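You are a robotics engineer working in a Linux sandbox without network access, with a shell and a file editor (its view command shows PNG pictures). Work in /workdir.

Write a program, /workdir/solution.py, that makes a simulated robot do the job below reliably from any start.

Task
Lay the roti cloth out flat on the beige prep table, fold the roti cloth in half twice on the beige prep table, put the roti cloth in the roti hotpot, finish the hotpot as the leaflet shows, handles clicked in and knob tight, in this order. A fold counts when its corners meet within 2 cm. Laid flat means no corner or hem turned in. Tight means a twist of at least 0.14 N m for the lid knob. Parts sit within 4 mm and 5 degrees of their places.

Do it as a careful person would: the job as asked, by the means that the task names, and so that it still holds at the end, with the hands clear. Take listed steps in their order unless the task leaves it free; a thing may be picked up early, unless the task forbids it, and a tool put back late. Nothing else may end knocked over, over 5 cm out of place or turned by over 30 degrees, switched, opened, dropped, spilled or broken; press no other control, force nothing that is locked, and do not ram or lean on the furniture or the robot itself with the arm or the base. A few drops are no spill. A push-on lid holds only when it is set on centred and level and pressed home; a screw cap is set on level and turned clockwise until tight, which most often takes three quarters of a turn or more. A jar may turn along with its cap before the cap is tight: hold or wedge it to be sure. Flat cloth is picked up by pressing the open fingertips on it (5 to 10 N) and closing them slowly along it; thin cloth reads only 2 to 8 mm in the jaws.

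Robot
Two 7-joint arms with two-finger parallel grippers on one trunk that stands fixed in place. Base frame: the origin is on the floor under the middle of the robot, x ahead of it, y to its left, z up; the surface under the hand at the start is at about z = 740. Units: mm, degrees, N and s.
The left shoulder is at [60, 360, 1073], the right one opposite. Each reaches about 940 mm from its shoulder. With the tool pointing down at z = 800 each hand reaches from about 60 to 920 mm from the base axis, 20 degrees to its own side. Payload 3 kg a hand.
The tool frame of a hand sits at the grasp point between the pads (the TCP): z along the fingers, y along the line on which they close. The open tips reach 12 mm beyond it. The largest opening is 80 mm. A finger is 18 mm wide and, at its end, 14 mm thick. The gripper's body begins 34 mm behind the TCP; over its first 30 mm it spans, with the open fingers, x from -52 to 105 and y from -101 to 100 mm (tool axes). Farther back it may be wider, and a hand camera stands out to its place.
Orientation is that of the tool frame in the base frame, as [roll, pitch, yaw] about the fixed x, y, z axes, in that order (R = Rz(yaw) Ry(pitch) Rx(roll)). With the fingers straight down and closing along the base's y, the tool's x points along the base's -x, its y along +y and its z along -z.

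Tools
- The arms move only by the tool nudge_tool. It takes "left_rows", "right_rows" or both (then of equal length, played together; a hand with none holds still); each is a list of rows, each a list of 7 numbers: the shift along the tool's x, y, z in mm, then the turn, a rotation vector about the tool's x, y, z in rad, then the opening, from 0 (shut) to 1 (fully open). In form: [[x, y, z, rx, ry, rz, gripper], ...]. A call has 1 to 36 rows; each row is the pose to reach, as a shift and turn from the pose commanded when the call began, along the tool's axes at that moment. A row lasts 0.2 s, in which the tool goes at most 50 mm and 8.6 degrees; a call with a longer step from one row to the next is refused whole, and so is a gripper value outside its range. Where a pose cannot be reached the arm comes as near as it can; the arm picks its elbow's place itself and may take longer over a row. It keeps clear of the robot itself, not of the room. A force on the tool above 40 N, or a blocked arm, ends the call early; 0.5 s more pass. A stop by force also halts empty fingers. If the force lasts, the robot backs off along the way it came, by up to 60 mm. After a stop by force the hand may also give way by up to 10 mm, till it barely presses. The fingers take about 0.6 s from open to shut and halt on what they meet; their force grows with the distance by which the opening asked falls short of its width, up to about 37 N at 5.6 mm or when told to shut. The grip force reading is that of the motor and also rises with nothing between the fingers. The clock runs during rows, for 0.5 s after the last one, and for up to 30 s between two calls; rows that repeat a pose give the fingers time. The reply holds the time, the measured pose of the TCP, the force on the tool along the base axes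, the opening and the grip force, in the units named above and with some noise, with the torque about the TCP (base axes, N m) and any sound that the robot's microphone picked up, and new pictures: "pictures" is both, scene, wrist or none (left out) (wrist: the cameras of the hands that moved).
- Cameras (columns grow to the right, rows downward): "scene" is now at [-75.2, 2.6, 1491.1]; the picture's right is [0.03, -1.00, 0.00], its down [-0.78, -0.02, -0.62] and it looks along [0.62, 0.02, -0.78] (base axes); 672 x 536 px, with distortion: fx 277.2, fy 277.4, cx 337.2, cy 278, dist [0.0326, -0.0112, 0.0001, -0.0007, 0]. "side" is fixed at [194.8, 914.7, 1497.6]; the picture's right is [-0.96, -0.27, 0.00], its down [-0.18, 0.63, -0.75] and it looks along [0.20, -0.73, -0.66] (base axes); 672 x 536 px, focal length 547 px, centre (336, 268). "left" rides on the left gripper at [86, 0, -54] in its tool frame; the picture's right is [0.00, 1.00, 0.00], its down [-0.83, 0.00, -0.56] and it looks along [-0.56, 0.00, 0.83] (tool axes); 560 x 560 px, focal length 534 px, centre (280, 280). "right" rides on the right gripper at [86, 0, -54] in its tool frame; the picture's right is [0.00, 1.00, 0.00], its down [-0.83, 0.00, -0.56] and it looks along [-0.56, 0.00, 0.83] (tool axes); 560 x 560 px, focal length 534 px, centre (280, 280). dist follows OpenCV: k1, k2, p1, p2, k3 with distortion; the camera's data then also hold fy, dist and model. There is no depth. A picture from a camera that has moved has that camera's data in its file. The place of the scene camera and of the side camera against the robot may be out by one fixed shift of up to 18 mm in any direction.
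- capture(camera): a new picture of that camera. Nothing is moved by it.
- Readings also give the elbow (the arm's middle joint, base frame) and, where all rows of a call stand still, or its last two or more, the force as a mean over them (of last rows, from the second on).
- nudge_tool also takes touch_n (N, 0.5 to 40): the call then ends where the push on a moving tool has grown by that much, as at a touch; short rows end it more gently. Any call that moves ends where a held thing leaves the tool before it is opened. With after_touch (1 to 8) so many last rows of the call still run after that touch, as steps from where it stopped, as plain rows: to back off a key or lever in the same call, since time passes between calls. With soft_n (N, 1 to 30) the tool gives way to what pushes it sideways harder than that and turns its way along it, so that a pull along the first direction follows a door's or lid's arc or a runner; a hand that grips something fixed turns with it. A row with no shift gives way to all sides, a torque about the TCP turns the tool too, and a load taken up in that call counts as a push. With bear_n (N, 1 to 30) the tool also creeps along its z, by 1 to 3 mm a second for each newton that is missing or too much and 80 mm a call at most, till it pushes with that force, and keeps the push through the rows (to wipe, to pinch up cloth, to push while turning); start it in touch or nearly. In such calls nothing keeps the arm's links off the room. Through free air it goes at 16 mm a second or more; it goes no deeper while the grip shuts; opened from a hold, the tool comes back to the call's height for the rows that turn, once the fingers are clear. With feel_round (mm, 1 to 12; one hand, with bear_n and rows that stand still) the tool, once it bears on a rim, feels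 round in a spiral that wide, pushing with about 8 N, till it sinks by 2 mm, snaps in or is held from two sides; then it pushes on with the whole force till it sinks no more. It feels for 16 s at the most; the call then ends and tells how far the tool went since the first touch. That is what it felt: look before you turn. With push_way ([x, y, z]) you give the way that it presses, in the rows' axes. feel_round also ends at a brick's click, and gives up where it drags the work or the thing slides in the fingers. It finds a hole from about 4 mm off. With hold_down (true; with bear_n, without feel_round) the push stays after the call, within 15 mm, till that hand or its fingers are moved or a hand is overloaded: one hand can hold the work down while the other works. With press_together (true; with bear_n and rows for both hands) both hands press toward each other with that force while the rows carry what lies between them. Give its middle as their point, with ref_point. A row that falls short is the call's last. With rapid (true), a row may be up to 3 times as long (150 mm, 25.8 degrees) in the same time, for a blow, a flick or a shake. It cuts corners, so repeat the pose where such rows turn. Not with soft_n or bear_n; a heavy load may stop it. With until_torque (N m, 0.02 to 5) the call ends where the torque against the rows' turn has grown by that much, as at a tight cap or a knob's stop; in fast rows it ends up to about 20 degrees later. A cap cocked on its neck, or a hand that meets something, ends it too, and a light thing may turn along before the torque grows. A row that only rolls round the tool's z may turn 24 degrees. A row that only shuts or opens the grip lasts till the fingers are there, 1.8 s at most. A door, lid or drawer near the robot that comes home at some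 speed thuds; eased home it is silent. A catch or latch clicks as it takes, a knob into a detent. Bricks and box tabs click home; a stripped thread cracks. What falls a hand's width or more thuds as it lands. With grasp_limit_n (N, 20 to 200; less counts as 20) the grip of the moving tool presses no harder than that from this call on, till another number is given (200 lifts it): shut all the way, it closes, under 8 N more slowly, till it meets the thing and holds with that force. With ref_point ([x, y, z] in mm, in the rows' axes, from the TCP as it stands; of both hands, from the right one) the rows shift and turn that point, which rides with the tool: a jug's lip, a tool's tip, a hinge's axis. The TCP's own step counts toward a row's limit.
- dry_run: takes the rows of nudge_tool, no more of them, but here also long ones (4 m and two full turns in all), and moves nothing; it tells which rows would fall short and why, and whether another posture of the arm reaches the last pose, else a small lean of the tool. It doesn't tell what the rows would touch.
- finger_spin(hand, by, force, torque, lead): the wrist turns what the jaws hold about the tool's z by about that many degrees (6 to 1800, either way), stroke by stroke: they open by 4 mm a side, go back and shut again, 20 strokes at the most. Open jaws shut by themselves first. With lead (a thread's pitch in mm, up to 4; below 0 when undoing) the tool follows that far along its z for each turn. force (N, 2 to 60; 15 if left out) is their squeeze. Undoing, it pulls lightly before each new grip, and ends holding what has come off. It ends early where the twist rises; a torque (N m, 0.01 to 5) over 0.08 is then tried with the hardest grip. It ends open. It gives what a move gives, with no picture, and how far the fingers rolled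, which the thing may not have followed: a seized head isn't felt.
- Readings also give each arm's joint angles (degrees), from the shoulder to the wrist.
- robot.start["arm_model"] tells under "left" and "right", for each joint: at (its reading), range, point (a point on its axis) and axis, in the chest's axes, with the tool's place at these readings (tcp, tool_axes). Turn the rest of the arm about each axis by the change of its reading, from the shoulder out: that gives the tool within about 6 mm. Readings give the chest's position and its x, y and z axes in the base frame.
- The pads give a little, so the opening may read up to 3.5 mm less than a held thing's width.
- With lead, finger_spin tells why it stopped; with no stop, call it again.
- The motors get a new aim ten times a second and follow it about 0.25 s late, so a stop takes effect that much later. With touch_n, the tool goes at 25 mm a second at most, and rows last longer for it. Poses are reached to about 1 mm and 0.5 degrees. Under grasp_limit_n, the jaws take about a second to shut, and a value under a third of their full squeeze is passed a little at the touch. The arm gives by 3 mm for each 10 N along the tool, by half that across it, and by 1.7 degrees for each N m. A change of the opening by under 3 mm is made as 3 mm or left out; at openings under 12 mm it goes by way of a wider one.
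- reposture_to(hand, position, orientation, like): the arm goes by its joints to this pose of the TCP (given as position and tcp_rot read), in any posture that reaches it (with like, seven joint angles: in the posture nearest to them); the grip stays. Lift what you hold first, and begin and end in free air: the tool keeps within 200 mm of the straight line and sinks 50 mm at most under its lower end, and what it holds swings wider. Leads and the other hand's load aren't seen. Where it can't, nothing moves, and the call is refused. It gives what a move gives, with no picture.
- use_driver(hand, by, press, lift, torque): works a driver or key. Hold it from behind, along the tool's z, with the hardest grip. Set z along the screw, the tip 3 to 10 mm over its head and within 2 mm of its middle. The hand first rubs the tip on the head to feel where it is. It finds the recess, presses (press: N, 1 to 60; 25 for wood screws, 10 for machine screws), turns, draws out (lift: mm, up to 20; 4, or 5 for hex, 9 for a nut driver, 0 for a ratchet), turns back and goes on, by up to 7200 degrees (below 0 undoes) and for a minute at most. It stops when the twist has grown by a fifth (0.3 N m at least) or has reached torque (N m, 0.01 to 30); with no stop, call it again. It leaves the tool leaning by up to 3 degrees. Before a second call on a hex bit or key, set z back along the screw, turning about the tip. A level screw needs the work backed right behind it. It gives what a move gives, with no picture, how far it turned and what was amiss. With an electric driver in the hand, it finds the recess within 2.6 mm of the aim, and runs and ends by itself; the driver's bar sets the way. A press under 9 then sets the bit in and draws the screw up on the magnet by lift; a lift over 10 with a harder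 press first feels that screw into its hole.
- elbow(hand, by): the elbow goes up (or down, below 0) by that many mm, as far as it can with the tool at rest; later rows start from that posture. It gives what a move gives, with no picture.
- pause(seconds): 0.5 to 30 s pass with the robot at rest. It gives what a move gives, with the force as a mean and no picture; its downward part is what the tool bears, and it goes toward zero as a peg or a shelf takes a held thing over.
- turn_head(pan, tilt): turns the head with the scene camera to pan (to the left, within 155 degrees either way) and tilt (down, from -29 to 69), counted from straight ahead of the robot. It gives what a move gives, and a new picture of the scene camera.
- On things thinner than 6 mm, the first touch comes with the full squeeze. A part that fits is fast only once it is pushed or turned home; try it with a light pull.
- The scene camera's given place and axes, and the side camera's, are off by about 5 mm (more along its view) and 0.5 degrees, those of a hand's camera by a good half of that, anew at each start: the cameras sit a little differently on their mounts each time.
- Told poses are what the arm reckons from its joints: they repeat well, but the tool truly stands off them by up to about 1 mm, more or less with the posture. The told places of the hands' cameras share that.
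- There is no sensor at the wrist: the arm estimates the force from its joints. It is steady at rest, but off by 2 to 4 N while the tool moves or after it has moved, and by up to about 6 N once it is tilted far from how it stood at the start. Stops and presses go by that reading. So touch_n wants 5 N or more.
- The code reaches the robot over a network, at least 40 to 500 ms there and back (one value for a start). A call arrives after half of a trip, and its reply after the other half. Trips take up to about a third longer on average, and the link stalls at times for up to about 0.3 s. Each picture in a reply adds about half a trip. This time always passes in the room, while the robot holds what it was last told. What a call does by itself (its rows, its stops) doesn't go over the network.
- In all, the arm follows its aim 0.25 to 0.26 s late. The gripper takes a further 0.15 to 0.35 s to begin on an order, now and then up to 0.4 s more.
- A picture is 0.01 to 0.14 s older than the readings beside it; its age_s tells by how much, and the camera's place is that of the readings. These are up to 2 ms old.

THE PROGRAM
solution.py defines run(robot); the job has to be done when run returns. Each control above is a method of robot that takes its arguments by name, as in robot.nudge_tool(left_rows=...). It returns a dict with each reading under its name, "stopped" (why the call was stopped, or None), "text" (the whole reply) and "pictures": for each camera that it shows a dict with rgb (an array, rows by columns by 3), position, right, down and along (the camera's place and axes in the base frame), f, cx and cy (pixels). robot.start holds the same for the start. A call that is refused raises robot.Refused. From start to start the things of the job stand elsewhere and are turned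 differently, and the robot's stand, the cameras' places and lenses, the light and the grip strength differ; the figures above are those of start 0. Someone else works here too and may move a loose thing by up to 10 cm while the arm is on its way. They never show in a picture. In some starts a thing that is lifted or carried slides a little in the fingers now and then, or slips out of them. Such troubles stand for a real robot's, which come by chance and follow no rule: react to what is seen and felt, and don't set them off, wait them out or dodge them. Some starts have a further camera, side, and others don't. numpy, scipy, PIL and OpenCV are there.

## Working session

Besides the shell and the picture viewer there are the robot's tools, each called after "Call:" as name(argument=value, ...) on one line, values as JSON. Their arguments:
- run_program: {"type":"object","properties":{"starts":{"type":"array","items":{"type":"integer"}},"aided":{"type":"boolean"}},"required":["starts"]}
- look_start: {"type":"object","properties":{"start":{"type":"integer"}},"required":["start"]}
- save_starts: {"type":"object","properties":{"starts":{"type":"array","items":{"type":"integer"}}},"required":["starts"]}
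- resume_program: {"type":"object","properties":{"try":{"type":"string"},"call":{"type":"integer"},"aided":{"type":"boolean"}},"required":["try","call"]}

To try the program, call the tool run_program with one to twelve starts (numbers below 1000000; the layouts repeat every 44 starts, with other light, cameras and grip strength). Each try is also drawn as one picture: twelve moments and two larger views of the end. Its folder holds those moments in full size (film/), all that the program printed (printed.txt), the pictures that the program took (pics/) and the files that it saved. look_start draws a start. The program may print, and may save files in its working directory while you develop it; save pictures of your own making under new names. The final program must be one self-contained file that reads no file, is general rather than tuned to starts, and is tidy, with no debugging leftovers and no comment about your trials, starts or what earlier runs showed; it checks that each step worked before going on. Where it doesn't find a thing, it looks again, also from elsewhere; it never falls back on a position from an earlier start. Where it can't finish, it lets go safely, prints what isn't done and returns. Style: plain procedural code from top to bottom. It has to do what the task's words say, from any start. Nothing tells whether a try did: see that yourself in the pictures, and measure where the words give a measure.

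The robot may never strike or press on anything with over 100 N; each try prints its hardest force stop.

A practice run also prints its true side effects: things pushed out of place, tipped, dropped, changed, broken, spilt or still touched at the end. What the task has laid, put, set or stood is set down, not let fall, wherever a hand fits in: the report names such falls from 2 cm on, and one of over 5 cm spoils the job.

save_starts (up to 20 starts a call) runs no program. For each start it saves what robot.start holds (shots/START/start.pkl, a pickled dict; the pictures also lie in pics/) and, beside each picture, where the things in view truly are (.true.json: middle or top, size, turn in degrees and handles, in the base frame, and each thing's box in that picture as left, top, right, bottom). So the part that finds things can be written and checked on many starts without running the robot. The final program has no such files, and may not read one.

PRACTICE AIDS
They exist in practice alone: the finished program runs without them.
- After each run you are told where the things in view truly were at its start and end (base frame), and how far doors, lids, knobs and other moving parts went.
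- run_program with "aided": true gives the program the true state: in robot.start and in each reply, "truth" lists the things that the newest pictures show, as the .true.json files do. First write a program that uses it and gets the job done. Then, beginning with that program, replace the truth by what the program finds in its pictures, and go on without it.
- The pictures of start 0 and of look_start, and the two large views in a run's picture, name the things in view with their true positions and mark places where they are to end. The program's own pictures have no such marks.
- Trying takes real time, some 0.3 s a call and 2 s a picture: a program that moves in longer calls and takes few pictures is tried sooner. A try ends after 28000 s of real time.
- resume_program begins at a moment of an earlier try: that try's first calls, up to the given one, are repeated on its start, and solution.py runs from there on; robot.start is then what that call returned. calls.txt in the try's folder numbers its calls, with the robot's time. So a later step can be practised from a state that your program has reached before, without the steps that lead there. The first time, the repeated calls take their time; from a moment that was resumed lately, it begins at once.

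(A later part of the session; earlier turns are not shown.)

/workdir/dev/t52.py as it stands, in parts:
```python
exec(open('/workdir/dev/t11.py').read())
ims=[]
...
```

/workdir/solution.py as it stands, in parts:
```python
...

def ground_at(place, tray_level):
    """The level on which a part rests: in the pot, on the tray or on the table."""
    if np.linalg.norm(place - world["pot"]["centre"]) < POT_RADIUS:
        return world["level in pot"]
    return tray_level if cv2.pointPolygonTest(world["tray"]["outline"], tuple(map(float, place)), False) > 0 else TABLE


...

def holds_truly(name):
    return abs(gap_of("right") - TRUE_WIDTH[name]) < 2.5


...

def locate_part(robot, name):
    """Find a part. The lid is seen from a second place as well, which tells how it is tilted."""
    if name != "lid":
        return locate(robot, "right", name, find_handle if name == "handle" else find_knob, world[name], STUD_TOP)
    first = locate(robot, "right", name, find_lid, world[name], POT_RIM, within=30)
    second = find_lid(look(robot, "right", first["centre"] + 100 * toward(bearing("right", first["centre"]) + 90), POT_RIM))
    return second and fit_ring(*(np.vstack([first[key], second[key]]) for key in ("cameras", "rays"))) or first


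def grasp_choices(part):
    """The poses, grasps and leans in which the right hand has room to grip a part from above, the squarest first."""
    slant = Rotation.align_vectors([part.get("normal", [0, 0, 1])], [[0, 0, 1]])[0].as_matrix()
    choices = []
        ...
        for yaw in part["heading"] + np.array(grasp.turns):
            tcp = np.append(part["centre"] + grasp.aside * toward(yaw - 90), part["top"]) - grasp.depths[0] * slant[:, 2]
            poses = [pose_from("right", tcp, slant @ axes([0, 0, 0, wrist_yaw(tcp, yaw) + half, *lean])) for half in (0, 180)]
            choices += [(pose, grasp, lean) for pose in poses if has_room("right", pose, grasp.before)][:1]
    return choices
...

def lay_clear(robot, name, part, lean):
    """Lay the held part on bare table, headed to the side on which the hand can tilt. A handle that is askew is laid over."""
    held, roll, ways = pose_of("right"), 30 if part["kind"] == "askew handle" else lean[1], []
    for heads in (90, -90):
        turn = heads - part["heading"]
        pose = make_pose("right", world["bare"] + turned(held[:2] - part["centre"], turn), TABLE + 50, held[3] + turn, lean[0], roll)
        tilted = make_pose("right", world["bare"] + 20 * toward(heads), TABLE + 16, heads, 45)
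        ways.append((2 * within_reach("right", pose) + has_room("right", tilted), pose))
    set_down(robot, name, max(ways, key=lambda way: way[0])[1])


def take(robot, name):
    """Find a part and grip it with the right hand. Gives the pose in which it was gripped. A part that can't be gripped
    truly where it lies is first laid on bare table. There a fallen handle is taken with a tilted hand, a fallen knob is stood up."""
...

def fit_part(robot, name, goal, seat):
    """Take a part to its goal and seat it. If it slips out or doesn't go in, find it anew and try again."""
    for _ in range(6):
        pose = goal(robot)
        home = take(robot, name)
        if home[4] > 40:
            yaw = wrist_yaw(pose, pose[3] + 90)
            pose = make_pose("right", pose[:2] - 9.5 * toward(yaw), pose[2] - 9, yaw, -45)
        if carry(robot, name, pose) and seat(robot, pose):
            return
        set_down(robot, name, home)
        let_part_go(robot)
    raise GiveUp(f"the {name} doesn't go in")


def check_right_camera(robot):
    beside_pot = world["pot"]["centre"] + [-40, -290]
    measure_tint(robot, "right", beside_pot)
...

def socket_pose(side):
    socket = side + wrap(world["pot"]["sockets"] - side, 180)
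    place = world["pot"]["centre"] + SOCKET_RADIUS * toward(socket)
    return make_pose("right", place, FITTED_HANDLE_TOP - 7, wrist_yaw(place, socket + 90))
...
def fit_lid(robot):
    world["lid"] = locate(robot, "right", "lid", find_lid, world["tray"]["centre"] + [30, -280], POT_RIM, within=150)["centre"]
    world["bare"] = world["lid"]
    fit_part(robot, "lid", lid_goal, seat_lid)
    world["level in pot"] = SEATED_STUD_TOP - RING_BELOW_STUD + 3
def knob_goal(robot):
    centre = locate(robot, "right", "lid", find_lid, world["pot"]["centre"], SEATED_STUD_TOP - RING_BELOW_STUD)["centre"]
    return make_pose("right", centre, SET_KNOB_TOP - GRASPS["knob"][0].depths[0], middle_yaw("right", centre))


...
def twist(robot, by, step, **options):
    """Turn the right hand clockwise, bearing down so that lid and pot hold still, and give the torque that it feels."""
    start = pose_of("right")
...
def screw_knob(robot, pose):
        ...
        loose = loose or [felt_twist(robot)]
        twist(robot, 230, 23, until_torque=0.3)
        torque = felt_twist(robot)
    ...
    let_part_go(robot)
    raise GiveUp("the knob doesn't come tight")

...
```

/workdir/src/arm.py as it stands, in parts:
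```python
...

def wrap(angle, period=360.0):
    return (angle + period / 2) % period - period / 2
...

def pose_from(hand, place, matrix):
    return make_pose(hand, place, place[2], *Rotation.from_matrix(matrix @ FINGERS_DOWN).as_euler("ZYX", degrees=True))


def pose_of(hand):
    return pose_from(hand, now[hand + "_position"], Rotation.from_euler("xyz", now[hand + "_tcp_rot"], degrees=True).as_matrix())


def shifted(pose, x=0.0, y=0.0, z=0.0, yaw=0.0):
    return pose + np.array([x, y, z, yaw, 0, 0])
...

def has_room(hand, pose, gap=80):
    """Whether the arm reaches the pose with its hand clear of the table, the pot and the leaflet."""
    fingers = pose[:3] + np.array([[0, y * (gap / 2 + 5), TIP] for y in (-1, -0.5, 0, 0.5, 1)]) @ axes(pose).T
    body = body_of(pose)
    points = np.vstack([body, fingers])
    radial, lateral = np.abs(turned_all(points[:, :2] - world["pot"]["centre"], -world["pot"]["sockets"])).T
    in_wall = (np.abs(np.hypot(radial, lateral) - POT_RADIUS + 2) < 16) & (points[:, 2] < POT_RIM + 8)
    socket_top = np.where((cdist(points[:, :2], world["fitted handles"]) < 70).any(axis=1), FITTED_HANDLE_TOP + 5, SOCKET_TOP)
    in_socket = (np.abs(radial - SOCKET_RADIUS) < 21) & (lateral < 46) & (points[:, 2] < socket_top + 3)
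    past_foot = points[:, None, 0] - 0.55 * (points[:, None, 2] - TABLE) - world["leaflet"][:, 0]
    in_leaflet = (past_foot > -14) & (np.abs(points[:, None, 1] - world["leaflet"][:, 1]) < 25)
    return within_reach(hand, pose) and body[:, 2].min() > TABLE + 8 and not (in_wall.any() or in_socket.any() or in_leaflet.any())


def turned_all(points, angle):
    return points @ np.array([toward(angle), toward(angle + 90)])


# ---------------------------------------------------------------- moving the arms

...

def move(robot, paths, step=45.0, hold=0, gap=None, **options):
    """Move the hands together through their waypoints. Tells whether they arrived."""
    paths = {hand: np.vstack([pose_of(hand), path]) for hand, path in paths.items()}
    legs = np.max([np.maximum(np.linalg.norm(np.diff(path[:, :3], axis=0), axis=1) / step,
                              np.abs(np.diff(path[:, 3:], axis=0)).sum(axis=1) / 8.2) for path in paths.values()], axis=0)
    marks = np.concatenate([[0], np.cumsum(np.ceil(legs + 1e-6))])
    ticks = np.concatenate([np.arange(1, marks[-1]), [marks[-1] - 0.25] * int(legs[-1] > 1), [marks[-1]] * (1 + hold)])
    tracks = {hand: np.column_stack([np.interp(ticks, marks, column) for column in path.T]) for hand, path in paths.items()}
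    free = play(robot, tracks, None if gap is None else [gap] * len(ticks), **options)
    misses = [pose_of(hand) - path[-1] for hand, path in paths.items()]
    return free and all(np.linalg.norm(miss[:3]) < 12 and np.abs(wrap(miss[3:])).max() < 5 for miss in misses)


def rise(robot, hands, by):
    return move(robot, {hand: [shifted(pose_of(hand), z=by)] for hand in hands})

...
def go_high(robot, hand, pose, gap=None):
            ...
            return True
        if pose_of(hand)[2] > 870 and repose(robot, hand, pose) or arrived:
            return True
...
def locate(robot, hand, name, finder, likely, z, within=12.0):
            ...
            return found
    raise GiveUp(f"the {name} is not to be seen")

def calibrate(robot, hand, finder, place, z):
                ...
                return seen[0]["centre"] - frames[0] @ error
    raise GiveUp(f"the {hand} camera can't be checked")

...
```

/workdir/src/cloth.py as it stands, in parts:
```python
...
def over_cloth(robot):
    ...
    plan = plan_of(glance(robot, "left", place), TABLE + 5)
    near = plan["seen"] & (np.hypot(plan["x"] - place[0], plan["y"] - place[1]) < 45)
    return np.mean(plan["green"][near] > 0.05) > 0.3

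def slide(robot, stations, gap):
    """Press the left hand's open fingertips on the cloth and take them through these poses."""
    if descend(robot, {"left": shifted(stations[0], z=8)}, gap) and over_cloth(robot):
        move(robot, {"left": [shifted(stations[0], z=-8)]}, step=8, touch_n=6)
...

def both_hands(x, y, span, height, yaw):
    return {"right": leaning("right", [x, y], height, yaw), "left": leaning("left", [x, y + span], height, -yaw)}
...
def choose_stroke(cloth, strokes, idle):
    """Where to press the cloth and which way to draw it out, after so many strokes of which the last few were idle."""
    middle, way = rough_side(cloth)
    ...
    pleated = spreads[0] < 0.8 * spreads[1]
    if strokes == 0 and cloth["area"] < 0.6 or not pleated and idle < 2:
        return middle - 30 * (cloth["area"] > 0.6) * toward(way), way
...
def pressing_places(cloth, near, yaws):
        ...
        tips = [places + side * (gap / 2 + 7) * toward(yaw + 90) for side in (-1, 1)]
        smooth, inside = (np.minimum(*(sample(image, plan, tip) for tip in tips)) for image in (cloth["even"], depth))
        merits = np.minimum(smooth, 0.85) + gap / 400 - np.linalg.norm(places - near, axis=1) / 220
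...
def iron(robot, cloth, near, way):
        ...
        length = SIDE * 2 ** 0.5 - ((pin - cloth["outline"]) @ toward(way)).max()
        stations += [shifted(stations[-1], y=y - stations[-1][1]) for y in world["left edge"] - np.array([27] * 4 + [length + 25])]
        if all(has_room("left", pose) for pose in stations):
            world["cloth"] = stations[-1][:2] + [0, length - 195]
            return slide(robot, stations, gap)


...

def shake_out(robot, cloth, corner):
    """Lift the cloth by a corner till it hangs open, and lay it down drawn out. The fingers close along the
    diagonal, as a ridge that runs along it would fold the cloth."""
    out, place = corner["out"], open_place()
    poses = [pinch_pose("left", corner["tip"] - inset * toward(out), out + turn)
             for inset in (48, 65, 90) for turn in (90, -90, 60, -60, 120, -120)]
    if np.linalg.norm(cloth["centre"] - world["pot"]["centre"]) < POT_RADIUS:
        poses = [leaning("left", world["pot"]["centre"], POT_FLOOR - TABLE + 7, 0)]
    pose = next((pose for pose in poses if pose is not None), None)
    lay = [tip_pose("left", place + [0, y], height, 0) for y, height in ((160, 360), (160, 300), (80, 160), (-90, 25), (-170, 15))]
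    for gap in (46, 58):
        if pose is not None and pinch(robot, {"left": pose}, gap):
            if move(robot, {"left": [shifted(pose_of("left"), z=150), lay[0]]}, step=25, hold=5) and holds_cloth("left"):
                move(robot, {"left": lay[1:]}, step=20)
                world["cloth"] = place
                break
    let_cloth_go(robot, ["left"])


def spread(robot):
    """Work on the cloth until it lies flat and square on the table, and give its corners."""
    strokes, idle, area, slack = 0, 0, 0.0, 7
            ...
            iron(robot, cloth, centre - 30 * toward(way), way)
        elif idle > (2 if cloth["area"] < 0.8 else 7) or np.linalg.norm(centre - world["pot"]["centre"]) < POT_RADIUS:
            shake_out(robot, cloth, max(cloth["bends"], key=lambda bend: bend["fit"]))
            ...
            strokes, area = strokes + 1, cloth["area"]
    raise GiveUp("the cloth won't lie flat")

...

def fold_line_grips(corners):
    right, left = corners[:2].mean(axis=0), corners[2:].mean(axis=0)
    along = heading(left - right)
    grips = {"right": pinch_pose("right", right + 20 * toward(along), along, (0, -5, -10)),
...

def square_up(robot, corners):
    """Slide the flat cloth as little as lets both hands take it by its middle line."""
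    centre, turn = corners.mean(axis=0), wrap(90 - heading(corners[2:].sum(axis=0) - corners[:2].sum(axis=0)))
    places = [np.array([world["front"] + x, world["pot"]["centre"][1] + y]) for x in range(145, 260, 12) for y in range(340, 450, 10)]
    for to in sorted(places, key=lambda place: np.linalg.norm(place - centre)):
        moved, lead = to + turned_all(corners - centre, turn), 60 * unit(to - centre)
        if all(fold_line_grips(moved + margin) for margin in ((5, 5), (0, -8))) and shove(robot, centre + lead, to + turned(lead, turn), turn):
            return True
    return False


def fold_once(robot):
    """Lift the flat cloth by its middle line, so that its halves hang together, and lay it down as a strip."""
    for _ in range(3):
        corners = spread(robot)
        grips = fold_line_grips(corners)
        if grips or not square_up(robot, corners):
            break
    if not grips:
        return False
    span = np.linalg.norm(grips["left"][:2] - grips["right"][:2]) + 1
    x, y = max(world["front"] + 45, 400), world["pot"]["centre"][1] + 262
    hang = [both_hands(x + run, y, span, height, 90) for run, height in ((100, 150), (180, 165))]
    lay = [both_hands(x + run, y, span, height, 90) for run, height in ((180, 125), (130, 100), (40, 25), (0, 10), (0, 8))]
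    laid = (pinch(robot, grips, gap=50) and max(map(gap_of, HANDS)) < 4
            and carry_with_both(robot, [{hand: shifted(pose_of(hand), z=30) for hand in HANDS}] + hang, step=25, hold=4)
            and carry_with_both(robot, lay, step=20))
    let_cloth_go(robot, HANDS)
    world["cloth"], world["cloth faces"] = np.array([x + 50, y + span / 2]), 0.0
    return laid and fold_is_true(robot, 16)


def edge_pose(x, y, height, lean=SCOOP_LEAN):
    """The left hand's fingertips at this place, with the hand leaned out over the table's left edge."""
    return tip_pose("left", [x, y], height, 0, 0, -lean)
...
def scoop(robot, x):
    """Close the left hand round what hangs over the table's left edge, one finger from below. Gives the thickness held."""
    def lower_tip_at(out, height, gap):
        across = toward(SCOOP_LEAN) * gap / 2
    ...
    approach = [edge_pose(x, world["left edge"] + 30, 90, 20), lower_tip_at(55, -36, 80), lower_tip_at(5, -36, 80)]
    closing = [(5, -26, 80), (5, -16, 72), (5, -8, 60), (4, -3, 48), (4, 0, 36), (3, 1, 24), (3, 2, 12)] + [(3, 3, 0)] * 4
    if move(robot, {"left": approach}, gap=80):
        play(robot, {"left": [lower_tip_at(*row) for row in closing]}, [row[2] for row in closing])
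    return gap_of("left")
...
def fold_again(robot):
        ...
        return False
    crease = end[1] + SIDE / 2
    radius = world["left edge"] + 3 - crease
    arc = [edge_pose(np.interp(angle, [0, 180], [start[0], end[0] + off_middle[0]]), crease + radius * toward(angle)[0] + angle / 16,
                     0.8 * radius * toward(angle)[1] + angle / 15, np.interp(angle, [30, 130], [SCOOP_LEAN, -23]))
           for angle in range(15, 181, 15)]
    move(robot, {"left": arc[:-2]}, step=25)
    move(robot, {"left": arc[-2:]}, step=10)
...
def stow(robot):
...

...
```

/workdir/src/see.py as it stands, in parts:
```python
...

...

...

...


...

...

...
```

```bash
cd /workdir; cat > src/head.py <<'E'
"""Spread the roti cloth, fold it twice, lay it in the hotpot and finish the hotpot as its leaflet shows:
both handles into their sockets, the lid on, the knob screwed onto the lid.

Everything is found with the hand cameras. Lengths are in mm and angles in degrees, in the base frame.
A pose is [x, y, z, yaw, tilt, roll] of the TCP; with the three angles at 0 the fingers point down,
close along y and have their camera at -x.
"""
import itertools
from collections import namedtuple

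import cv2
import numpy as np
from scipy import ndimage, optimize
from scipy.spatial.distance import cdist
from scipy.spatial.transform import Rotation

# The robot. HAND_BODY holds points on the gripper, its camera and the wrist, in the tool's axes.
HANDS = ("left", "right")
SIDE_OF = {"left": 1, "right": -1}
SHOULDER = {"left": np.array([60.0, 360.0, 1073.0]), "right": np.array([60.0, -360.0, 1073.0])}
FINGERS_DOWN = np.diag([-1.0, 1.0, -1.0])
TIP, REACH = 12.0, 698.0
HAND_BODY = np.array([[x, y, -34] for x in (-22, 22) for y in range(-101, 102, 25)]
                     + [[-52, y, -48] for y in (-40, 0, 40)]
                     + [[x, y, -45] for x in (55, 80, 105) for y in (-22, 22)]
                     + [[55 * np.cos(angle), 55 * np.sin(angle), z]
                        for angle in np.arange(8) * np.pi / 4 for z in (-110, -170, -230)])
CAMERA_AT, CAMERA_TILT = np.array([86.0, 0.0, -54.0]), 34.2
LOOK_FROM = {"left": 470.0, "right": 360.0}
PLAN = 640

# The table and the cloth, a square of 16 by 16 checks.
TABLE = 740.0
SIDE = 275.0
CHECK = SIDE / 16
SCOOP_LEAN, OVERHANG = 58.0, 22.0
SPREADING_MOVES, FOLDING_TRIES, FITTING_TRIES, GRIPPING_TRIES = 30, 8, 6, 16

# The hotpot and its parts. HANGS tells how far each part reaches below the TCP when it is held.
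POT_RADIUS, STEEL_RADIUS, POT_FLOOR, POT_RIM = 132.0, 127.4, 752.0, 810.0
SOCKET_RADIUS, SOCKET_TOP, TRAY_FLOOR, SLOT_TOP = 149.0, 790.0, 745.0, 760.0
HANDLE_HEIGHT, FITTED_HANDLE_TOP, KNOB_HEIGHT, SET_KNOB_TOP = 62.0, 844.0, 29.0, 862.5
STUD_TOP, SEATED_STUD_TOP = 776.0, 839.0
RING_RADIUS, RING_BELOW_STUD = 106.8, 20.0
HANGS = {"handle": 68, "lid": 59, "knob": 46}
GRIPPED_WIDTH = {"handle": 11.5, "lid": 5.3, "knob": 35.0}

# A grasp: depths of the TCP under the part's top, finger gap before and after, gaps that tell of a hold,
# yaws counted from the part's heading, and the TCP's distance aside from the part's middle.
# The first grasp of a part is the one with which it is fitted.
Grasp = namedtuple("Grasp", "depths before after holds turns aside", defaults=((0,), 0))
ANY_TURN = (0, 30, -30, 60, -60, 90)
GRASPS = {"handle": [Grasp((6,), 36, 0, (8, 20)),
                     Grasp((6,), 80, 0, (63, 69), (90,)),
                     Grasp((-4,), 36, 0, (8, 20))],
          "lid": [Grasp((-3,), 25, 0, (2.8, 9), ANY_TURN)],
          "knob": [Grasp((5.5,), 54, 0, (27, 38), ANY_TURN)],
          "askew handle": [Grasp((-6, 8, 24), 44, 0, (8, 20))],
          "flat handle": [Grasp((0, 20), 0, 40, (16, 34), (0, 12, -12)),
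                          Grasp((-1,), 46, 0, (5, 24), (90, 0, 180, *range(-150, 180, 30)), 30)],
          "fallen knob": [Grasp((0, 8), 62, 0, (24.5, 38), ANY_TURN)]}
TILTED_GRASPS = {"flat handle": Grasp((0,), 80, 0, (63, 69), aside=12), "fallen knob": Grasp((0,), 56, 0, (24.5, 38))}
LEANS = ((0, 0), (15, 0), (-15, 0), (30, 0), (-28, 0), (45, 0), (0, 15), (0, -15))

now = {}    # the robot's newest readings
grip = {}   # the finger gap that each hand was last told
world = {}  # what has been seen and measured since the start


E
python3 - <<'E'
import sys; sys.path.insert(0,'/workdir/dev')
from ed import *
sub('arm','''def wrap(angle, period=360.0):''','''def turned_all(points, angle):
    return points @ np.array([toward(angle), toward(angle + 90)])


def wrap(angle, period=360.0):''')
s=open('/workdir/src/arm.py').read()
a='''def turned_all(points, angle):
    return points @ np.array([toward(angle), toward(angle + 90)])


# ---------------------------------------------------------------- moving'''
assert s.count(a)==1
open('/workdir/src/arm.py','w').write(s.replace(a,'# ---------------------------------------------------------------- moving'))
func('arm','pose_from','''
def pose_from(hand, place, matrix):
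    angles = Rotation.from_matrix(matrix @ FINGERS_DOWN).as_euler("ZYX", degrees=True)
    return make_pose(hand, place, place[2], *angles)
''')
func('arm','pose_of','''
def pose_of(hand):
    matrix = Rotation.from_euler("xyz", now[hand + "_tcp_rot"], degrees=True).as_matrix()
    return pose_from(hand, now[hand + "_position"], matrix)
''')
func('arm','body_of','')
func('arm','has_room','''
def has_room(hand, pose, gap=80):
    """Whether the arm reaches the pose with its hand clear of the table, the pot and the leaflet."""
    fingers = pose[:3] + np.array([[0, y * (gap / 2 + 5), TIP] for y in (-1, -0.5, 0, 0.5, 1)]) @ axes(pose).T
    body = pose[:3] + HAND_BODY @ axes(pose).T
    points = np.vstack([body, fingers])
    radial, lateral = np.abs(turned_all(points[:, :2] - world["pot"]["centre"], -world["pot"]["sockets"])).T
    in_wall = (np.abs(np.hypot(radial, lateral) - POT_RADIUS + 2) < 16) & (points[:, 2] < POT_RIM + 8)
    by_handle = (cdist(points[:, :2], world["fitted handles"]) < 70).any(axis=1)
    socket_top = np.where(by_handle, FITTED_HANDLE_TOP + 5, SOCKET_TOP)
    in_socket = (np.abs(radial - SOCKET_RADIUS) < 21) & (lateral < 46) & (points[:, 2] < socket_top + 3)
    past_foot = points[:, None, 0] - 0.55 * (points[:, None, 2] - TABLE) - world["leaflet"][:, 0]
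    in_leaflet = (past_foot > -14) & (np.abs(points[:, None, 1] - world["leaflet"][:, 1]) < 25)
    blocked = in_wall.any() or in_socket.any() or in_leaflet.any() or body[:, 2].min() <= TABLE + 8
    return within_reach(hand, pose) and not blocked
''')
func('arm','move','''
def move(robot, paths, step=45.0, hold=0, gap=None, **options):
    """Move the hands together through their waypoints, so many mm a row at most. Tells whether they arrived."""
    paths = {hand: np.vstack([pose_of(hand), path]) for hand, path in paths.items()}
    changes = np.diff(list(paths.values()), axis=1)
    legs = np.maximum(np.linalg.norm(changes[..., :3], axis=2) / step, np.abs(changes[..., 3:]).sum(axis=2) / 8.2)
    legs = legs.max(axis=0)
    marks = np.concatenate([[0], np.cumsum(np.ceil(legs + 1e-6))])
    ticks = [*np.arange(1, marks[-1]), *[marks[-1] - 0.25] * int(legs[-1] > 1), *[marks[-1]] * (1 + hold)]
    tracks = {hand: np.column_stack([np.interp(ticks, marks, column) for column in path.T])
              for hand, path in paths.items()}
    free = play(robot, tracks, None if gap is None else [gap] * len(ticks), **options)
    misses = [pose_of(hand) - path[-1] for hand, path in paths.items()]
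    return free and all(np.linalg.norm(miss[:3]) < 12 and np.abs(wrap(miss[3:])).max() < 5 for miss in misses)
''')
sub('arm','if pose_of(hand)[2] > 870 and repose(robot, hand, pose) or arrived:','if (pose_of(hand)[2] > 870 and repose(robot, hand, pose)) or arrived:')
sub('arm','raise GiveUp(f"the {name} is not to be seen")','raise RuntimeError(f"the {name} is not to be seen")')
sub('arm','raise GiveUp(f"the {hand} camera can\'t be checked")','raise RuntimeError(f"the {hand} camera can\'t be checked")')

# ---- see
sub('see','''    good = (sample(plan["seen"], plan, rays).min(axis=1) > 0.99) & (rises.max(axis=1) > 0.3 * np.median(rises.max(axis=1)))
''','''    steepest = rises.max(axis=1)
    good = (sample(plan["seen"], plan, rays).min(axis=1) > 0.99) & (steepest > 0.3 * np.median(steepest))
''')
sub('see','''    fit = optimize.least_squares(lambda c: np.linalg.norm(points - c[:2], axis=1) - c[2],
                                 [*centre, np.median(np.linalg.norm(points - centre, axis=1))], loss="cauchy", f_scale=0.6)
''','''    guess = [*centre, np.median(np.linalg.norm(points - centre, axis=1))]
    fit = optimize.least_squares(lambda circle: np.linalg.norm(points - circle[:2], axis=1) - circle[2], guess,
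                                 loss="cauchy", f_scale=0.6)
''')
sub('see','''    block = np.array([[side * r, t] for side in (-1, 1) for r in (152, 156, 158.5) for t in range(-32, 33, 2)])
    beside = np.array([[side * r, t] for side in (-1, 1) for r in (152, 156, 158.5) for t in (-40, -38, -36, 36, 38, 40)])
''','''    radii = (-158.5, -156, -152, 152, 156, 158.5)
    block = np.array(list(itertools.product(radii, range(-32, 33, 2))))
    beside = np.array(list(itertools.product(radii, (-40, -38, -36, 36, 38, 40))))
''')
sub('see','''    fit = optimize.least_squares(misses, [*(cameras + rays).mean(axis=0), 0, 0], loss="soft_l1", f_scale=0.5, x_scale=[1, 1, 1, 0.01, 0.01])
''','''    guess = [*(cameras + rays).mean(axis=0), 0, 0]
    fit = optimize.least_squares(misses, guess, loss="soft_l1", f_scale=0.5, x_scale=[1, 1, 1, 0.01, 0.01])
''')
sub('see','''"heading": 0.0, "normal": normal, "cameras": cameras, "rays": rays}''','''"heading": 0.0, "normal": normal,
            "cameras": cameras, "rays": rays}''')
sub('see','''    """A plan at this height over the table. Its contrast tells how much brighter a cream spot is than the cream round it."""''',
'''    """A plan at this height over the table, with the contrast of each cream spot against the cream round it."""''')
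sub('see','''            if 400 < area < 3000 and cdist([seen_at(view, place, TABLE + height, FITTED_HANDLE_TOP)[0]], sockets).min() > 20:
''','''            if_fitted = seen_at(view, place, TABLE + height, FITTED_HANDLE_TOP)[0]
            if 400 < area < 3000 and cdist([if_fitted], sockets).min() > 20:
''')
sub('see','''        same = [other for other in patches if np.linalg.norm([*(other["centre"] - patch["centre"]), other["length"] - patch["length"]]) < 6]
''','''        same = [other for other in patches
                if np.linalg.norm([*(other["centre"] - patch["centre"]), other["length"] - patch["length"]]) < 6]
''')
sub('see','''    knob = nearest_part(view, "knob", [patch for patch in cream_patches(view, KNOB_HEIGHT, groove=2)
                                       if 24 < patch["width"] and patch["length"] < min(42, patch["width"] + 9) and 0.6 < patch["fill"] < 0.86])
''','''    patches = [patch for patch in cream_patches(view, KNOB_HEIGHT, groove=2) if 0.6 < patch["fill"] < 0.86
               and 24 < patch["width"] and patch["length"] < min(42, patch["width"] + 9)]
    knob = nearest_part(view, "knob", patches)
''')
sub('see','''    from_pot = np.hypot(plan["x"] - world["pot"]["centre"][0], plan["y"] - world["pot"]["centre"][1])
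    other = plan["seen"] & ~bare_table(plan) & (from_pot > 205)
''','''    other = plan["seen"] & ~bare_table(plan) & (distances(plan, world["pot"]["centre"]) > 205)
''')
sub('see','''    on_table = ((plan["x"] > world["front"]) & (plan["y"] < world["left edge"])
                & (np.hypot(plan["x"] - world["pot"]["centre"][0], plan["y"] - world["pot"]["centre"][1]) > POT_RADIUS + 10))
''','''    on_table = ((plan["x"] > world["front"]) & (plan["y"] < world["left edge"])
                & (distances(plan, world["pot"]["centre"]) > POT_RADIUS + 10))
''')
sub('see','''(columns + 1j * rows)[np.hypot(plan["x"] - knob["centre"][0], plan["y"] - knob["centre"][1]) < 11]''','''(columns + 1j * rows)[distances(plan, knob["centre"]) < 11]''')
sub('cloth','''(np.hypot(plan["x"] - place[0], plan["y"] - place[1]) < 45)''','''(distances(plan, place) < 45)''')
sub('see','''def disc(radius):''','''def distances(plan, place):
    return np.hypot(plan["x"] - place[0], plan["y"] - place[1])


def disc(radius):''')
sub('see','''def cloth_mask(plan):
''','''def cloth_mask(plan):
    """Where the cloth is, and where its green and half green checks are."""
''')
sub('see','''    return {"plan": plan, "mask": mask, "tinted": tinted, "levels": levels, "outline": outline, "area": mask.sum() / SIDE ** 2,
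            "even": evenness(plan, mask, levels),
''','''    return {"plan": plan, "mask": mask, "tinted": tinted, "levels": levels, "outline": outline,
            "area": mask.sum() / SIDE ** 2,
            "even": evenness(plan, mask, levels),
''')
sub('see','''    ends = [np.median(along[(np.abs(across - 0.28 * min(size)) < 19) & (side * along > 0)]) for side in (-1, 1)]
''','''    nearest = np.argsort(np.abs(across - 0.28 * min(size)))[:76]
    ends = np.percentile(along[nearest], [25, 75])
''')
sub('see','''        wrong += [(np.abs(seen - (u + odd_u) % 2 - (v + odd_v) % 2) > 0.5).sum() for odd_u, odd_v in itertools.product((0, 1), repeat=2)]
''','''        for odd_u, odd_v in itertools.product((0, 1), repeat=2):
            wrong.append((np.abs(seen - (u + odd_u) % 2 - (v + odd_v) % 2) > 0.5).sum())
''')
sub('see','''    """How truly the checks around each point keep their size and their right angle: about 1 where the cloth is smooth."""''',
'''    """How truly the checks round each point keep their size and right angle: about 1 where the cloth is smooth."""''')
E
python3 dev/lint.py src_098b
```

```text
unused top {'GRIPPING_TRIES', 'FITTING_TRIES', 'GRIPPED_WIDTH', 'FOLDING_TRIES'}
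spread UNDEFINED {'GiveUp'}
fold_once shadows {'run'}
fold_and_stow UNDEFINED {'GiveUp'}
holds_truly UNDEFINED {'TRUE_WIDTH'}
take UNDEFINED {'GiveUp'}
fit_part UNDEFINED {'GiveUp'}
screw_knob UNDEFINED {'GiveUp'}
run UNDEFINED {'GiveUp'}
long [891, 913, 916, 972, 975, 992, 1025, 1031, 1057, 1081, 1086, 1158, 1168, 1169, 1200, 1204, 1212, 1222, 1225, 1320, 1327, 1404]
changed ['pose_from', 'pose_of', 'has_room', 'move', 'locate', 'calibrate', 'distances', 'fit_circle', 'find_pot', 'fit_ring', 'cream_patches', 'find_knob', 'leaflet_foot', 'cloth_mask', 'box_of', 'lies_true', 'over_cloth'] gone ['body_of']
```

```bash
cd /workdir; python3 - <<'E'
import sys; sys.path.insert(0,'/workdir/dev')
from ed import *
sub('cloth','''        smooth, inside = (np.minimum(*(sample(image, plan, tip) for tip in tips)) for image in (cloth["even"], depth))''',
'''        smooth, inside = (np.minimum(*(sample(image, plan, tip) for tip in tips)) for image in (cloth["even"], depth))''')
sub('cloth','''    if strokes == 0 and cloth["area"] < 0.6 or not pleated and idle < 2:''','''    if (strokes == 0 and cloth["area"] < 0.6) or (not pleated and idle < 2):''')
sub('cloth','''    """Where to press the cloth and which way to draw it out, after so many strokes of which the last few were idle."""''',
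'''    """Where to press the cloth and which way to draw it out, after so many strokes, the last few of them idle."""''')
sub('cloth','''        stations += [shifted(stations[-1], y=y - stations[-1][1]) for y in world["left edge"] - np.array([27] * 4 + [length + 25])]
''','''        to_edge = world["left edge"] - stations[-1][1]
        stations += [shifted(stations[-1], y=to_edge - short) for short in [27] * 4 + [length + 25]]
''')
sub('cloth','''            return slide(robot, stations, gap)
''','''            slide(robot, stations, gap)
            return
''')
func('cloth','shake_out','''
def shake_out(robot, cloth, corner):
    """Lift the cloth by a corner till it hangs open, and lay it down drawn out. The fingers close along the
    diagonal, as a ridge that runs along it would fold the cloth."""
    out, place = corner["out"], open_place()
    poses = [pinch_pose("left", corner["tip"] - inset * toward(out), out + turn)
             for inset in (48, 65, 90) for turn in (90, -90, 60, -60, 120, -120)]
    if in_pot(cloth["centre"]):
        poses = [leaning("left", world["pot"]["centre"], POT_FLOOR - TABLE + 7, 0)]
    pose = next((pose for pose in poses if pose is not None), None)
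    lay = [tip_pose("left", place + [0, y], height, 0)
           for y, height in ((160, 360), (160, 300), (80, 160), (-90, 25), (-170, 15))]
    for gap in (46, 58):
        if pose is not None and pinch(robot, {"left": pose}, gap):
            lifted = move(robot, {"left": [shifted(pose_of("left"), z=150), lay[0]]}, step=25, hold=5)
            if lifted and holds_cloth("left"):
                move(robot, {"left": lay[1:]}, step=20)
                world["cloth"] = place
                break
    let_cloth_go(robot, ["left"])
''')
sub('cloth','''        elif idle > (2 if cloth["area"] < 0.8 else 7) or np.linalg.norm(centre - world["pot"]["centre"]) < POT_RADIUS:''','''        elif idle > (2 if cloth["area"] < 0.8 else 7) or in_pot(centre):''')
sub('see','''def ground_at(place, tray_level):''','''def in_pot(place):
    return np.linalg.norm(place - world["pot"]["centre"]) < POT_RADIUS


def ground_at(place, tray_level):''')
sub('see','''    if np.linalg.norm(place - world["pot"]["centre"]) < POT_RADIUS:
        return world["level in pot"]
    return tray_level if cv2.pointPolygonTest(world["tray"]["outline"], tuple(map(float, place)), False) > 0 else TABLE
''','''    if in_pot(place):
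        return world["level in pot"]
    on_tray = cv2.pointPolygonTest(world["tray"]["outline"], tuple(map(float, place)), False) > 0
    return tray_level if on_tray else TABLE
''')
sub('cloth','raise GiveUp("the cloth won\'t lie flat")','raise RuntimeError("the cloth won\'t lie flat")')
sub('cloth','''def fold_line_grips(corners):
''','''def fold_line_grips(corners):
    """The poses in which the hands pinch the two ends of the flat cloth's middle line, if both have room."""
''')
func('cloth','square_up','''
def square_up(robot, corners):
    """Slide the flat cloth as little as lets both hands take it by its middle line."""
    centre, turn = corners.mean(axis=0), wrap(90 - heading(corners[2:].sum(axis=0) - corners[:2].sum(axis=0)))
    places = [np.array([world["front"] + x, world["pot"]["centre"][1] + y])
              for x in range(145, 260, 12) for y in range(340, 450, 10)]
    for to in sorted(places, key=lambda place: np.linalg.norm(place - centre)):
        moved, lead = to + turned_all(corners - centre, turn), 60 * unit(to - centre)
        suits = all(fold_line_grips(moved + margin) for margin in ((5, 5), (0, -8)))
        if suits and shove(robot, centre + lead, to + turned(lead, turn), turn):
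            return True
    return False
''')
func('cloth','fold_once','''
def fold_once(robot):
    """Lift the flat cloth by its middle line, so that its halves hang together, and lay it down as a strip."""
    for _ in range(3):
        corners = spread(robot)
        grips = fold_line_grips(corners)
        if grips or not square_up(robot, corners):
            break
    if not grips:
        return False
    span = np.linalg.norm(grips["left"][:2] - grips["right"][:2]) + 1
    x, y = max(world["front"] + 45, 400), world["pot"]["centre"][1] + 262
    hang = [both_hands(x + ahead, y, span, height) for ahead, height in ((100, 150), (180, 165))]
    lay = [both_hands(x + ahead, y, span, height)
           for ahead, height in ((180, 125), (130, 100), (40, 25), (0, 10), (0, 8))]
    laid = False
    if pinch(robot, grips, gap=50) and max(map(gap_of, HANDS)) < 4:
        lift = {hand: shifted(pose_of(hand), z=30) for hand in HANDS}
        laid = carry_with_both(robot, [lift] + hang, step=25, hold=4) and carry_with_both(robot, lay, step=20)
    let_cloth_go(robot, HANDS)
    world["cloth"], world["cloth faces"] = np.array([x + 50, y + span / 2]), 0.0
    return laid and fold_is_true(robot, 16)
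''')
func('cloth','both_hands','''
def both_hands(x, y, span, height):
    return {"right": leaning("right", [x, y], height, 90), "left": leaning("left", [x, y + span], height, -90)}
''')
sub('cloth','''    closing = [(5, -26, 80), (5, -16, 72), (5, -8, 60), (4, -3, 48), (4, 0, 36), (3, 1, 24), (3, 2, 12)] + [(3, 3, 0)] * 4
''','''    closing = [(5, -26, 80), (5, -16, 72), (5, -8, 60), (4, -3, 48), (4, 0, 36), (3, 1, 24), (3, 2, 12)]
    closing += [(3, 3, 0)] * 4
''')
sub('cloth','''    """Close the left hand round what hangs over the table's left edge, one finger from below. Gives the thickness held."""''',
'''    """Close the left hand round what hangs over the table's left edge, one finger from below.
    Gives the thickness held."""''')
sub('cloth','''    crease = end[1] + SIDE / 2
    radius = world["left edge"] + 3 - crease
    arc = [edge_pose(np.interp(angle, [0, 180], [start[0], end[0] + off_middle[0]]), crease + radius * toward(angle)[0] + angle / 16,
                     0.8 * radius * toward(angle)[1] + angle / 15, np.interp(angle, [30, 130], [SCOOP_LEAN, -23]))
           for angle in range(15, 181, 15)]
''','''    crease = end[1] + SIDE / 2
    radius = world["left edge"] + 3 - crease
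    arc = [edge_pose(x=np.interp(angle, [0, 180], [start[0], end[0] + off_middle[0]]),
                     y=crease + radius * toward(angle)[0] + angle / 16,
                     height=0.8 * radius * toward(angle)[1] + angle / 15,
                     lean=np.interp(angle, [30, 130], [SCOOP_LEAN, -23])) for angle in range(15, 181, 15)]
''')
sub('cloth','''    move(robot, {"left": [edge_pose(x, edge - 10, 50), edge_pose(x, edge - 60, 130, 20), edge_pose(x, edge - 120, 200, 0)]}, step=20, hold=2)
''','''    lift = [edge_pose(x, edge - 10, 50), edge_pose(x, edge - 60, 130, 20), edge_pose(x, edge - 120, 200, 0)]
    move(robot, {"left": lift}, step=20, hold=2)
''')
sub('cloth','''    lay = [leaning("left", centre + [-14, y], height, 0) for y, height in ((-80, 215), (-80, 130), (-53, 108), (-1, 60), (23, 30))]
''','''    lay = [leaning("left", centre + [-14, y], height, 0)
           for y, height in ((-80, 215), (-80, 130), (-53, 108), (-1, 60), (23, 30))]
''')
func('cloth','fold_and_stow','''
def fold_and_stow(robot):
    """Spread the cloth, fold it twice and put it in the pot. If a check fails, begin again with the spreading."""
    for _ in range(FOLDING_TRIES):
        if fold_once(robot) and fold_again(robot) and stow(robot):
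            park(robot, "left")
            return
    raise RuntimeError("the folds don't come out true")
''')

# ---- pot
sub('pot','TRUE_WIDTH','GRIPPED_WIDTH')
sub('pot','''def holds_truly(name):
''','''def holds_truly(name):
    """Whether the gap is that of the part gripped squarely."""
''')
func('pot','locate_part','''
def locate_part(robot, name):
    """Find a part. The lid is seen from a second place as well, which tells how it is tilted."""
    if name != "lid":
        return locate(robot, "right", name, find_handle if name == "handle" else find_knob, world[name], STUD_TOP)
    first = locate(robot, "right", name, find_lid, world[name], POT_RIM, within=30)
    aside = first["centre"] + 100 * toward(bearing("right", first["centre"]) + 90)
    second = find_lid(look(robot, "right", aside, POT_RIM))
    if second is None:
        return first
    return fit_ring(*(np.vstack([first[key], second[key]]) for key in ("cameras", "rays"))) or first
''')
sub('pot','''            tcp = np.append(part["centre"] + grasp.aside * toward(yaw - 90), part["top"]) - grasp.depths[0] * slant[:, 2]
            poses = [pose_from("right", tcp, slant @ axes([0, 0, 0, wrist_yaw(tcp, yaw) + half, *lean])) for half in (0, 180)]
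''','''            top = np.append(part["centre"] + grasp.aside * toward(yaw - 90), part["top"])
            tcp = top - grasp.depths[0] * slant[:, 2]
            poses = [pose_from("right", tcp, slant @ axes([0, 0, 0, wrist_yaw(tcp, yaw) + half, *lean]))
                     for half in (0, 180)]
''')
func('pot','lay_clear','''
def lay_clear(robot, name, part, lean):
    """Lay the held part on bare table, headed to the side on which the hand can tilt.
    A handle that is askew is laid over."""
    held, roll, ways = pose_of("right"), 30 if part["kind"] == "askew handle" else lean[1], []
    for heads in (90, -90):
        turn = heads - part["heading"]
        place = world["bare"] + turned(held[:2] - part["centre"], turn)
        pose = make_pose("right", place, TABLE + 50, held[3] + turn, lean[0], roll)
        tilted = make_pose("right", world["bare"] + 20 * toward(heads), TABLE + 16, heads, 45)
        ways.append((2 * within_reach("right", pose) + has_room("right", tilted), pose))
    set_down(robot, name, max(ways, key=lambda way: way[0])[1])
''')
func('pot','take','''
def stand_knob_up(robot, pose):
    """Tilt the hand back from the pose in which it gripped the fallen knob, and set the knob down."""
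    move(robot, {"right": [shifted(pose, z=16), make_pose("right", pose, TABLE + 34, pose[3], -27)]}, step=8)
    feel_down(robot, shifted(pose_of("right"), z=-15))


def take(robot, name):
    """Find a part, grip it with the right hand and give the pose of that grip. A part that can't be gripped
    squarely where it lies is first laid on bare table. There a fallen handle is taken with a tilted hand,
    and a fallen knob is stood up."""
    misses = []
    for _ in range(GRIPPING_TRIES):
        part = locate_part(robot, name)
        world[name], choices = part["centre"], grasp_choices(part)
        if lies_ready(part):
            pose = tilted_pose(part)
            if close_on(robot, pose, TILTED_GRASPS[part["kind"]]):
                if name == "handle":
                    return pose_of("right")
                stand_knob_up(robot, pose)
        elif choices:
            missed_here = sum(np.linalg.norm(part["centre"] - miss) < 35 for miss in misses)
            pose, grasp, lean = choices[missed_here % len(choices)]
            square = grasp is GRASPS[name][0] and not any(lean)
            if not close_on(robot, pose, grasp):
                misses.append(part["centre"])
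            elif square and pose_of("right")[2] < pose[2] + 3 and holds_truly(name):
                return pose_of("right")
            else:
                lay_clear(robot, name, part, lean)
        let_part_go(robot)
    raise RuntimeError(f"the {name} can't be gripped")
''')
func('pot','fit_part','''
def fit_part(robot, name, goal, seat):
    """Take a part to its goal and seat it. If it slips out or doesn't go in, find it anew and try again."""
    for _ in range(FITTING_TRIES):
        pose = goal(robot)
        taken_at = take(robot, name)
        if taken_at[4] > 40:  # a handle taken lying flat comes upright with the hand tilted the other way
            yaw = wrist_yaw(pose, pose[3] + 90)
            pose = make_pose("right", pose[:2] - 9.5 * toward(yaw), pose[2] - 9, yaw, -45)
        if carry(robot, name, pose) and seat(robot, pose):
            return
        set_down(robot, name, taken_at)
        let_part_go(robot)
    raise RuntimeError(f"the {name} doesn't go in")
''')
sub('pot','''def check_right_camera(robot):
''','''def survey_tray(robot):
    """Find the tray and the knob, and check the right hand's camera on the knob."""
''')
sub('pot','    check_right_camera(robot)\n','    survey_tray(robot)\n')
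sub('pot','''def socket_pose(side):
''','''def socket_pose(side):
    """The pose that holds a handle in the socket on this side of the pot."""
''')
sub('pot','''    world["lid"] = locate(robot, "right", "lid", find_lid, world["tray"]["centre"] + [30, -280], POT_RIM, within=150)["centre"]
    world["bare"] = world["lid"]
''','''    beside_tray = world["tray"]["centre"] + [30, -280]
    world["lid"] = world["bare"] = locate(robot, "right", "lid", find_lid, beside_tray, POT_RIM, within=150)["centre"]
''')
sub('pot','''    centre = locate(robot, "right", "lid", find_lid, world["pot"]["centre"], SEATED_STUD_TOP - RING_BELOW_STUD)["centre"]
    return make_pose("right", centre, SET_KNOB_TOP - GRASPS["knob"][0].depths[0], middle_yaw("right", centre))
''','''    stud = locate(robot, "right", "lid", find_lid, world["pot"]["centre"], SEATED_STUD_TOP - RING_BELOW_STUD)["centre"]
    return make_pose("right", stud, SET_KNOB_TOP - GRASPS["knob"][0].depths[0], middle_yaw("right", stud))
''')
sub('pot','twist(robot, 230, 23, until_torque=0.3)','twist(robot, 230, 16, until_torque=0.3)')
sub('pot','raise GiveUp("the knob doesn\'t come tight")','raise RuntimeError("the knob doesn\'t come tight")')
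sub('pot','''    """Turn the right hand clockwise, bearing down so that lid and pot hold still, and give the torque that it feels."""''',
'''    """Turn the right hand clockwise, bearing down so that lid and pot hold still, and give the torque felt."""''')
E
cat > src/main.py <<'E'
# ---------------------------------------------------------------- the job

def begin(robot):
    """Take the first readings. Nothing has been seen yet; the search for the pot begins ahead of the robot."""
    now.update(robot.start)
    grip.update({hand: 80 for hand in HANDS})
    world.clear()
    world.update({"tint": {hand: np.zeros(3) for hand in HANDS}, "camera error": {hand: np.zeros(3) for hand in HANDS},
                  "pot": {"centre": np.array([550.0, 0.0]), "sockets": 0.0}, "level in pot": POT_FLOOR + 7,
                  "leaflet": np.zeros((0, 2)), "fitted handles": np.zeros((0, 2)), "cloth faces": 0.0})


def survey(robot):
    """Find the table's edges, the pot and the leaflet with the left hand's camera."""
    park(robot, "right")
    measure_tint(robot, "left", [560, 420])
    corner = locate(robot, "left", "table's corner", find_table_corner, [400, 600], TABLE, within=150)["centre"]
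    world["front"], world["left edge"] = calibrate(robot, "left", find_table_corner, corner + [60, -60], TABLE)
    world["cloth"] = locate_pot(robot, "left")["centre"] + [40, 220]
    world["leaflet"] = leaflet_foot(look(robot, "left", np.array([world["front"] + 320, world["cloth"][1]]), TABLE))


def let_go(robot):
    """Set down what the hands hold, open them and take them clear."""
    for hand in HANDS:
        if grip[hand] == 0 and gap_of(hand) > 0.8:
            move(robot, {hand: [shifted(pose_of(hand), z=TABLE + 20 - pose_of(hand)[2])]}, step=15, touch_n=8)
        set_gap(robot, hand, 60)
        park(robot, hand)


def run(robot):
    to_do = ["spread the cloth, fold it twice and put it in the hotpot", "click the handles in", "put the lid on",
             "screw the knob tight"]
    begin(robot)
    try:
        survey(robot)
        fold_and_stow(robot)
        to_do.pop(0)
        fit_handles(robot)
        to_do.pop(0)
        fit_lid(robot)
        to_do.pop(0)
        fit_knob(robot)
    except Exception as reason:
        print(f"Stopped: {reason}. Not done: {'; '.join(to_do)}.")
        let_go(robot)
        return
    park(robot, "right")
    print("The cloth lies folded in the hotpot, and the hotpot is finished.")
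E
tail -c 50 src/cloth.py | od -c | tail -3; python3 dev/lint.py src_098b; sh dev/b.sh; awk 'length>120{print FNR": "$0}' solution.py
```

```text
0000040   c   o   m   e       o   u   t       t   r   u   e   "   )  \n
0000060  \n  \n
0000062
unused top set()
long []
changed ['pose_from', 'pose_of', 'has_room', 'move', 'locate', 'calibrate', 'distances', 'fit_circle', 'find_pot', 'fit_ring', 'in_pot', 'ground_at', 'cream_patches', 'find_knob', 'leaflet_foot', 'cloth_mask', 'box_of', 'lies_true', 'over_cloth', 'both_hands', 'iron', 'shake_out', 'spread', 'square_up', 'fold_once', 'scoop', 'fold_again', 'stow', 'fold_and_stow', 'holds_truly', 'locate_part', 'grasp_choices', 'lay_clear', 'stand_knob_up', 'take', 'fit_part', 'survey_tray', 'fit_handles', 'fit_lid', 'knob_goal', 'screw_knob', 'begin', 'run'] gone ['body_of', 'check_right_camera']
1470 solution.py
```

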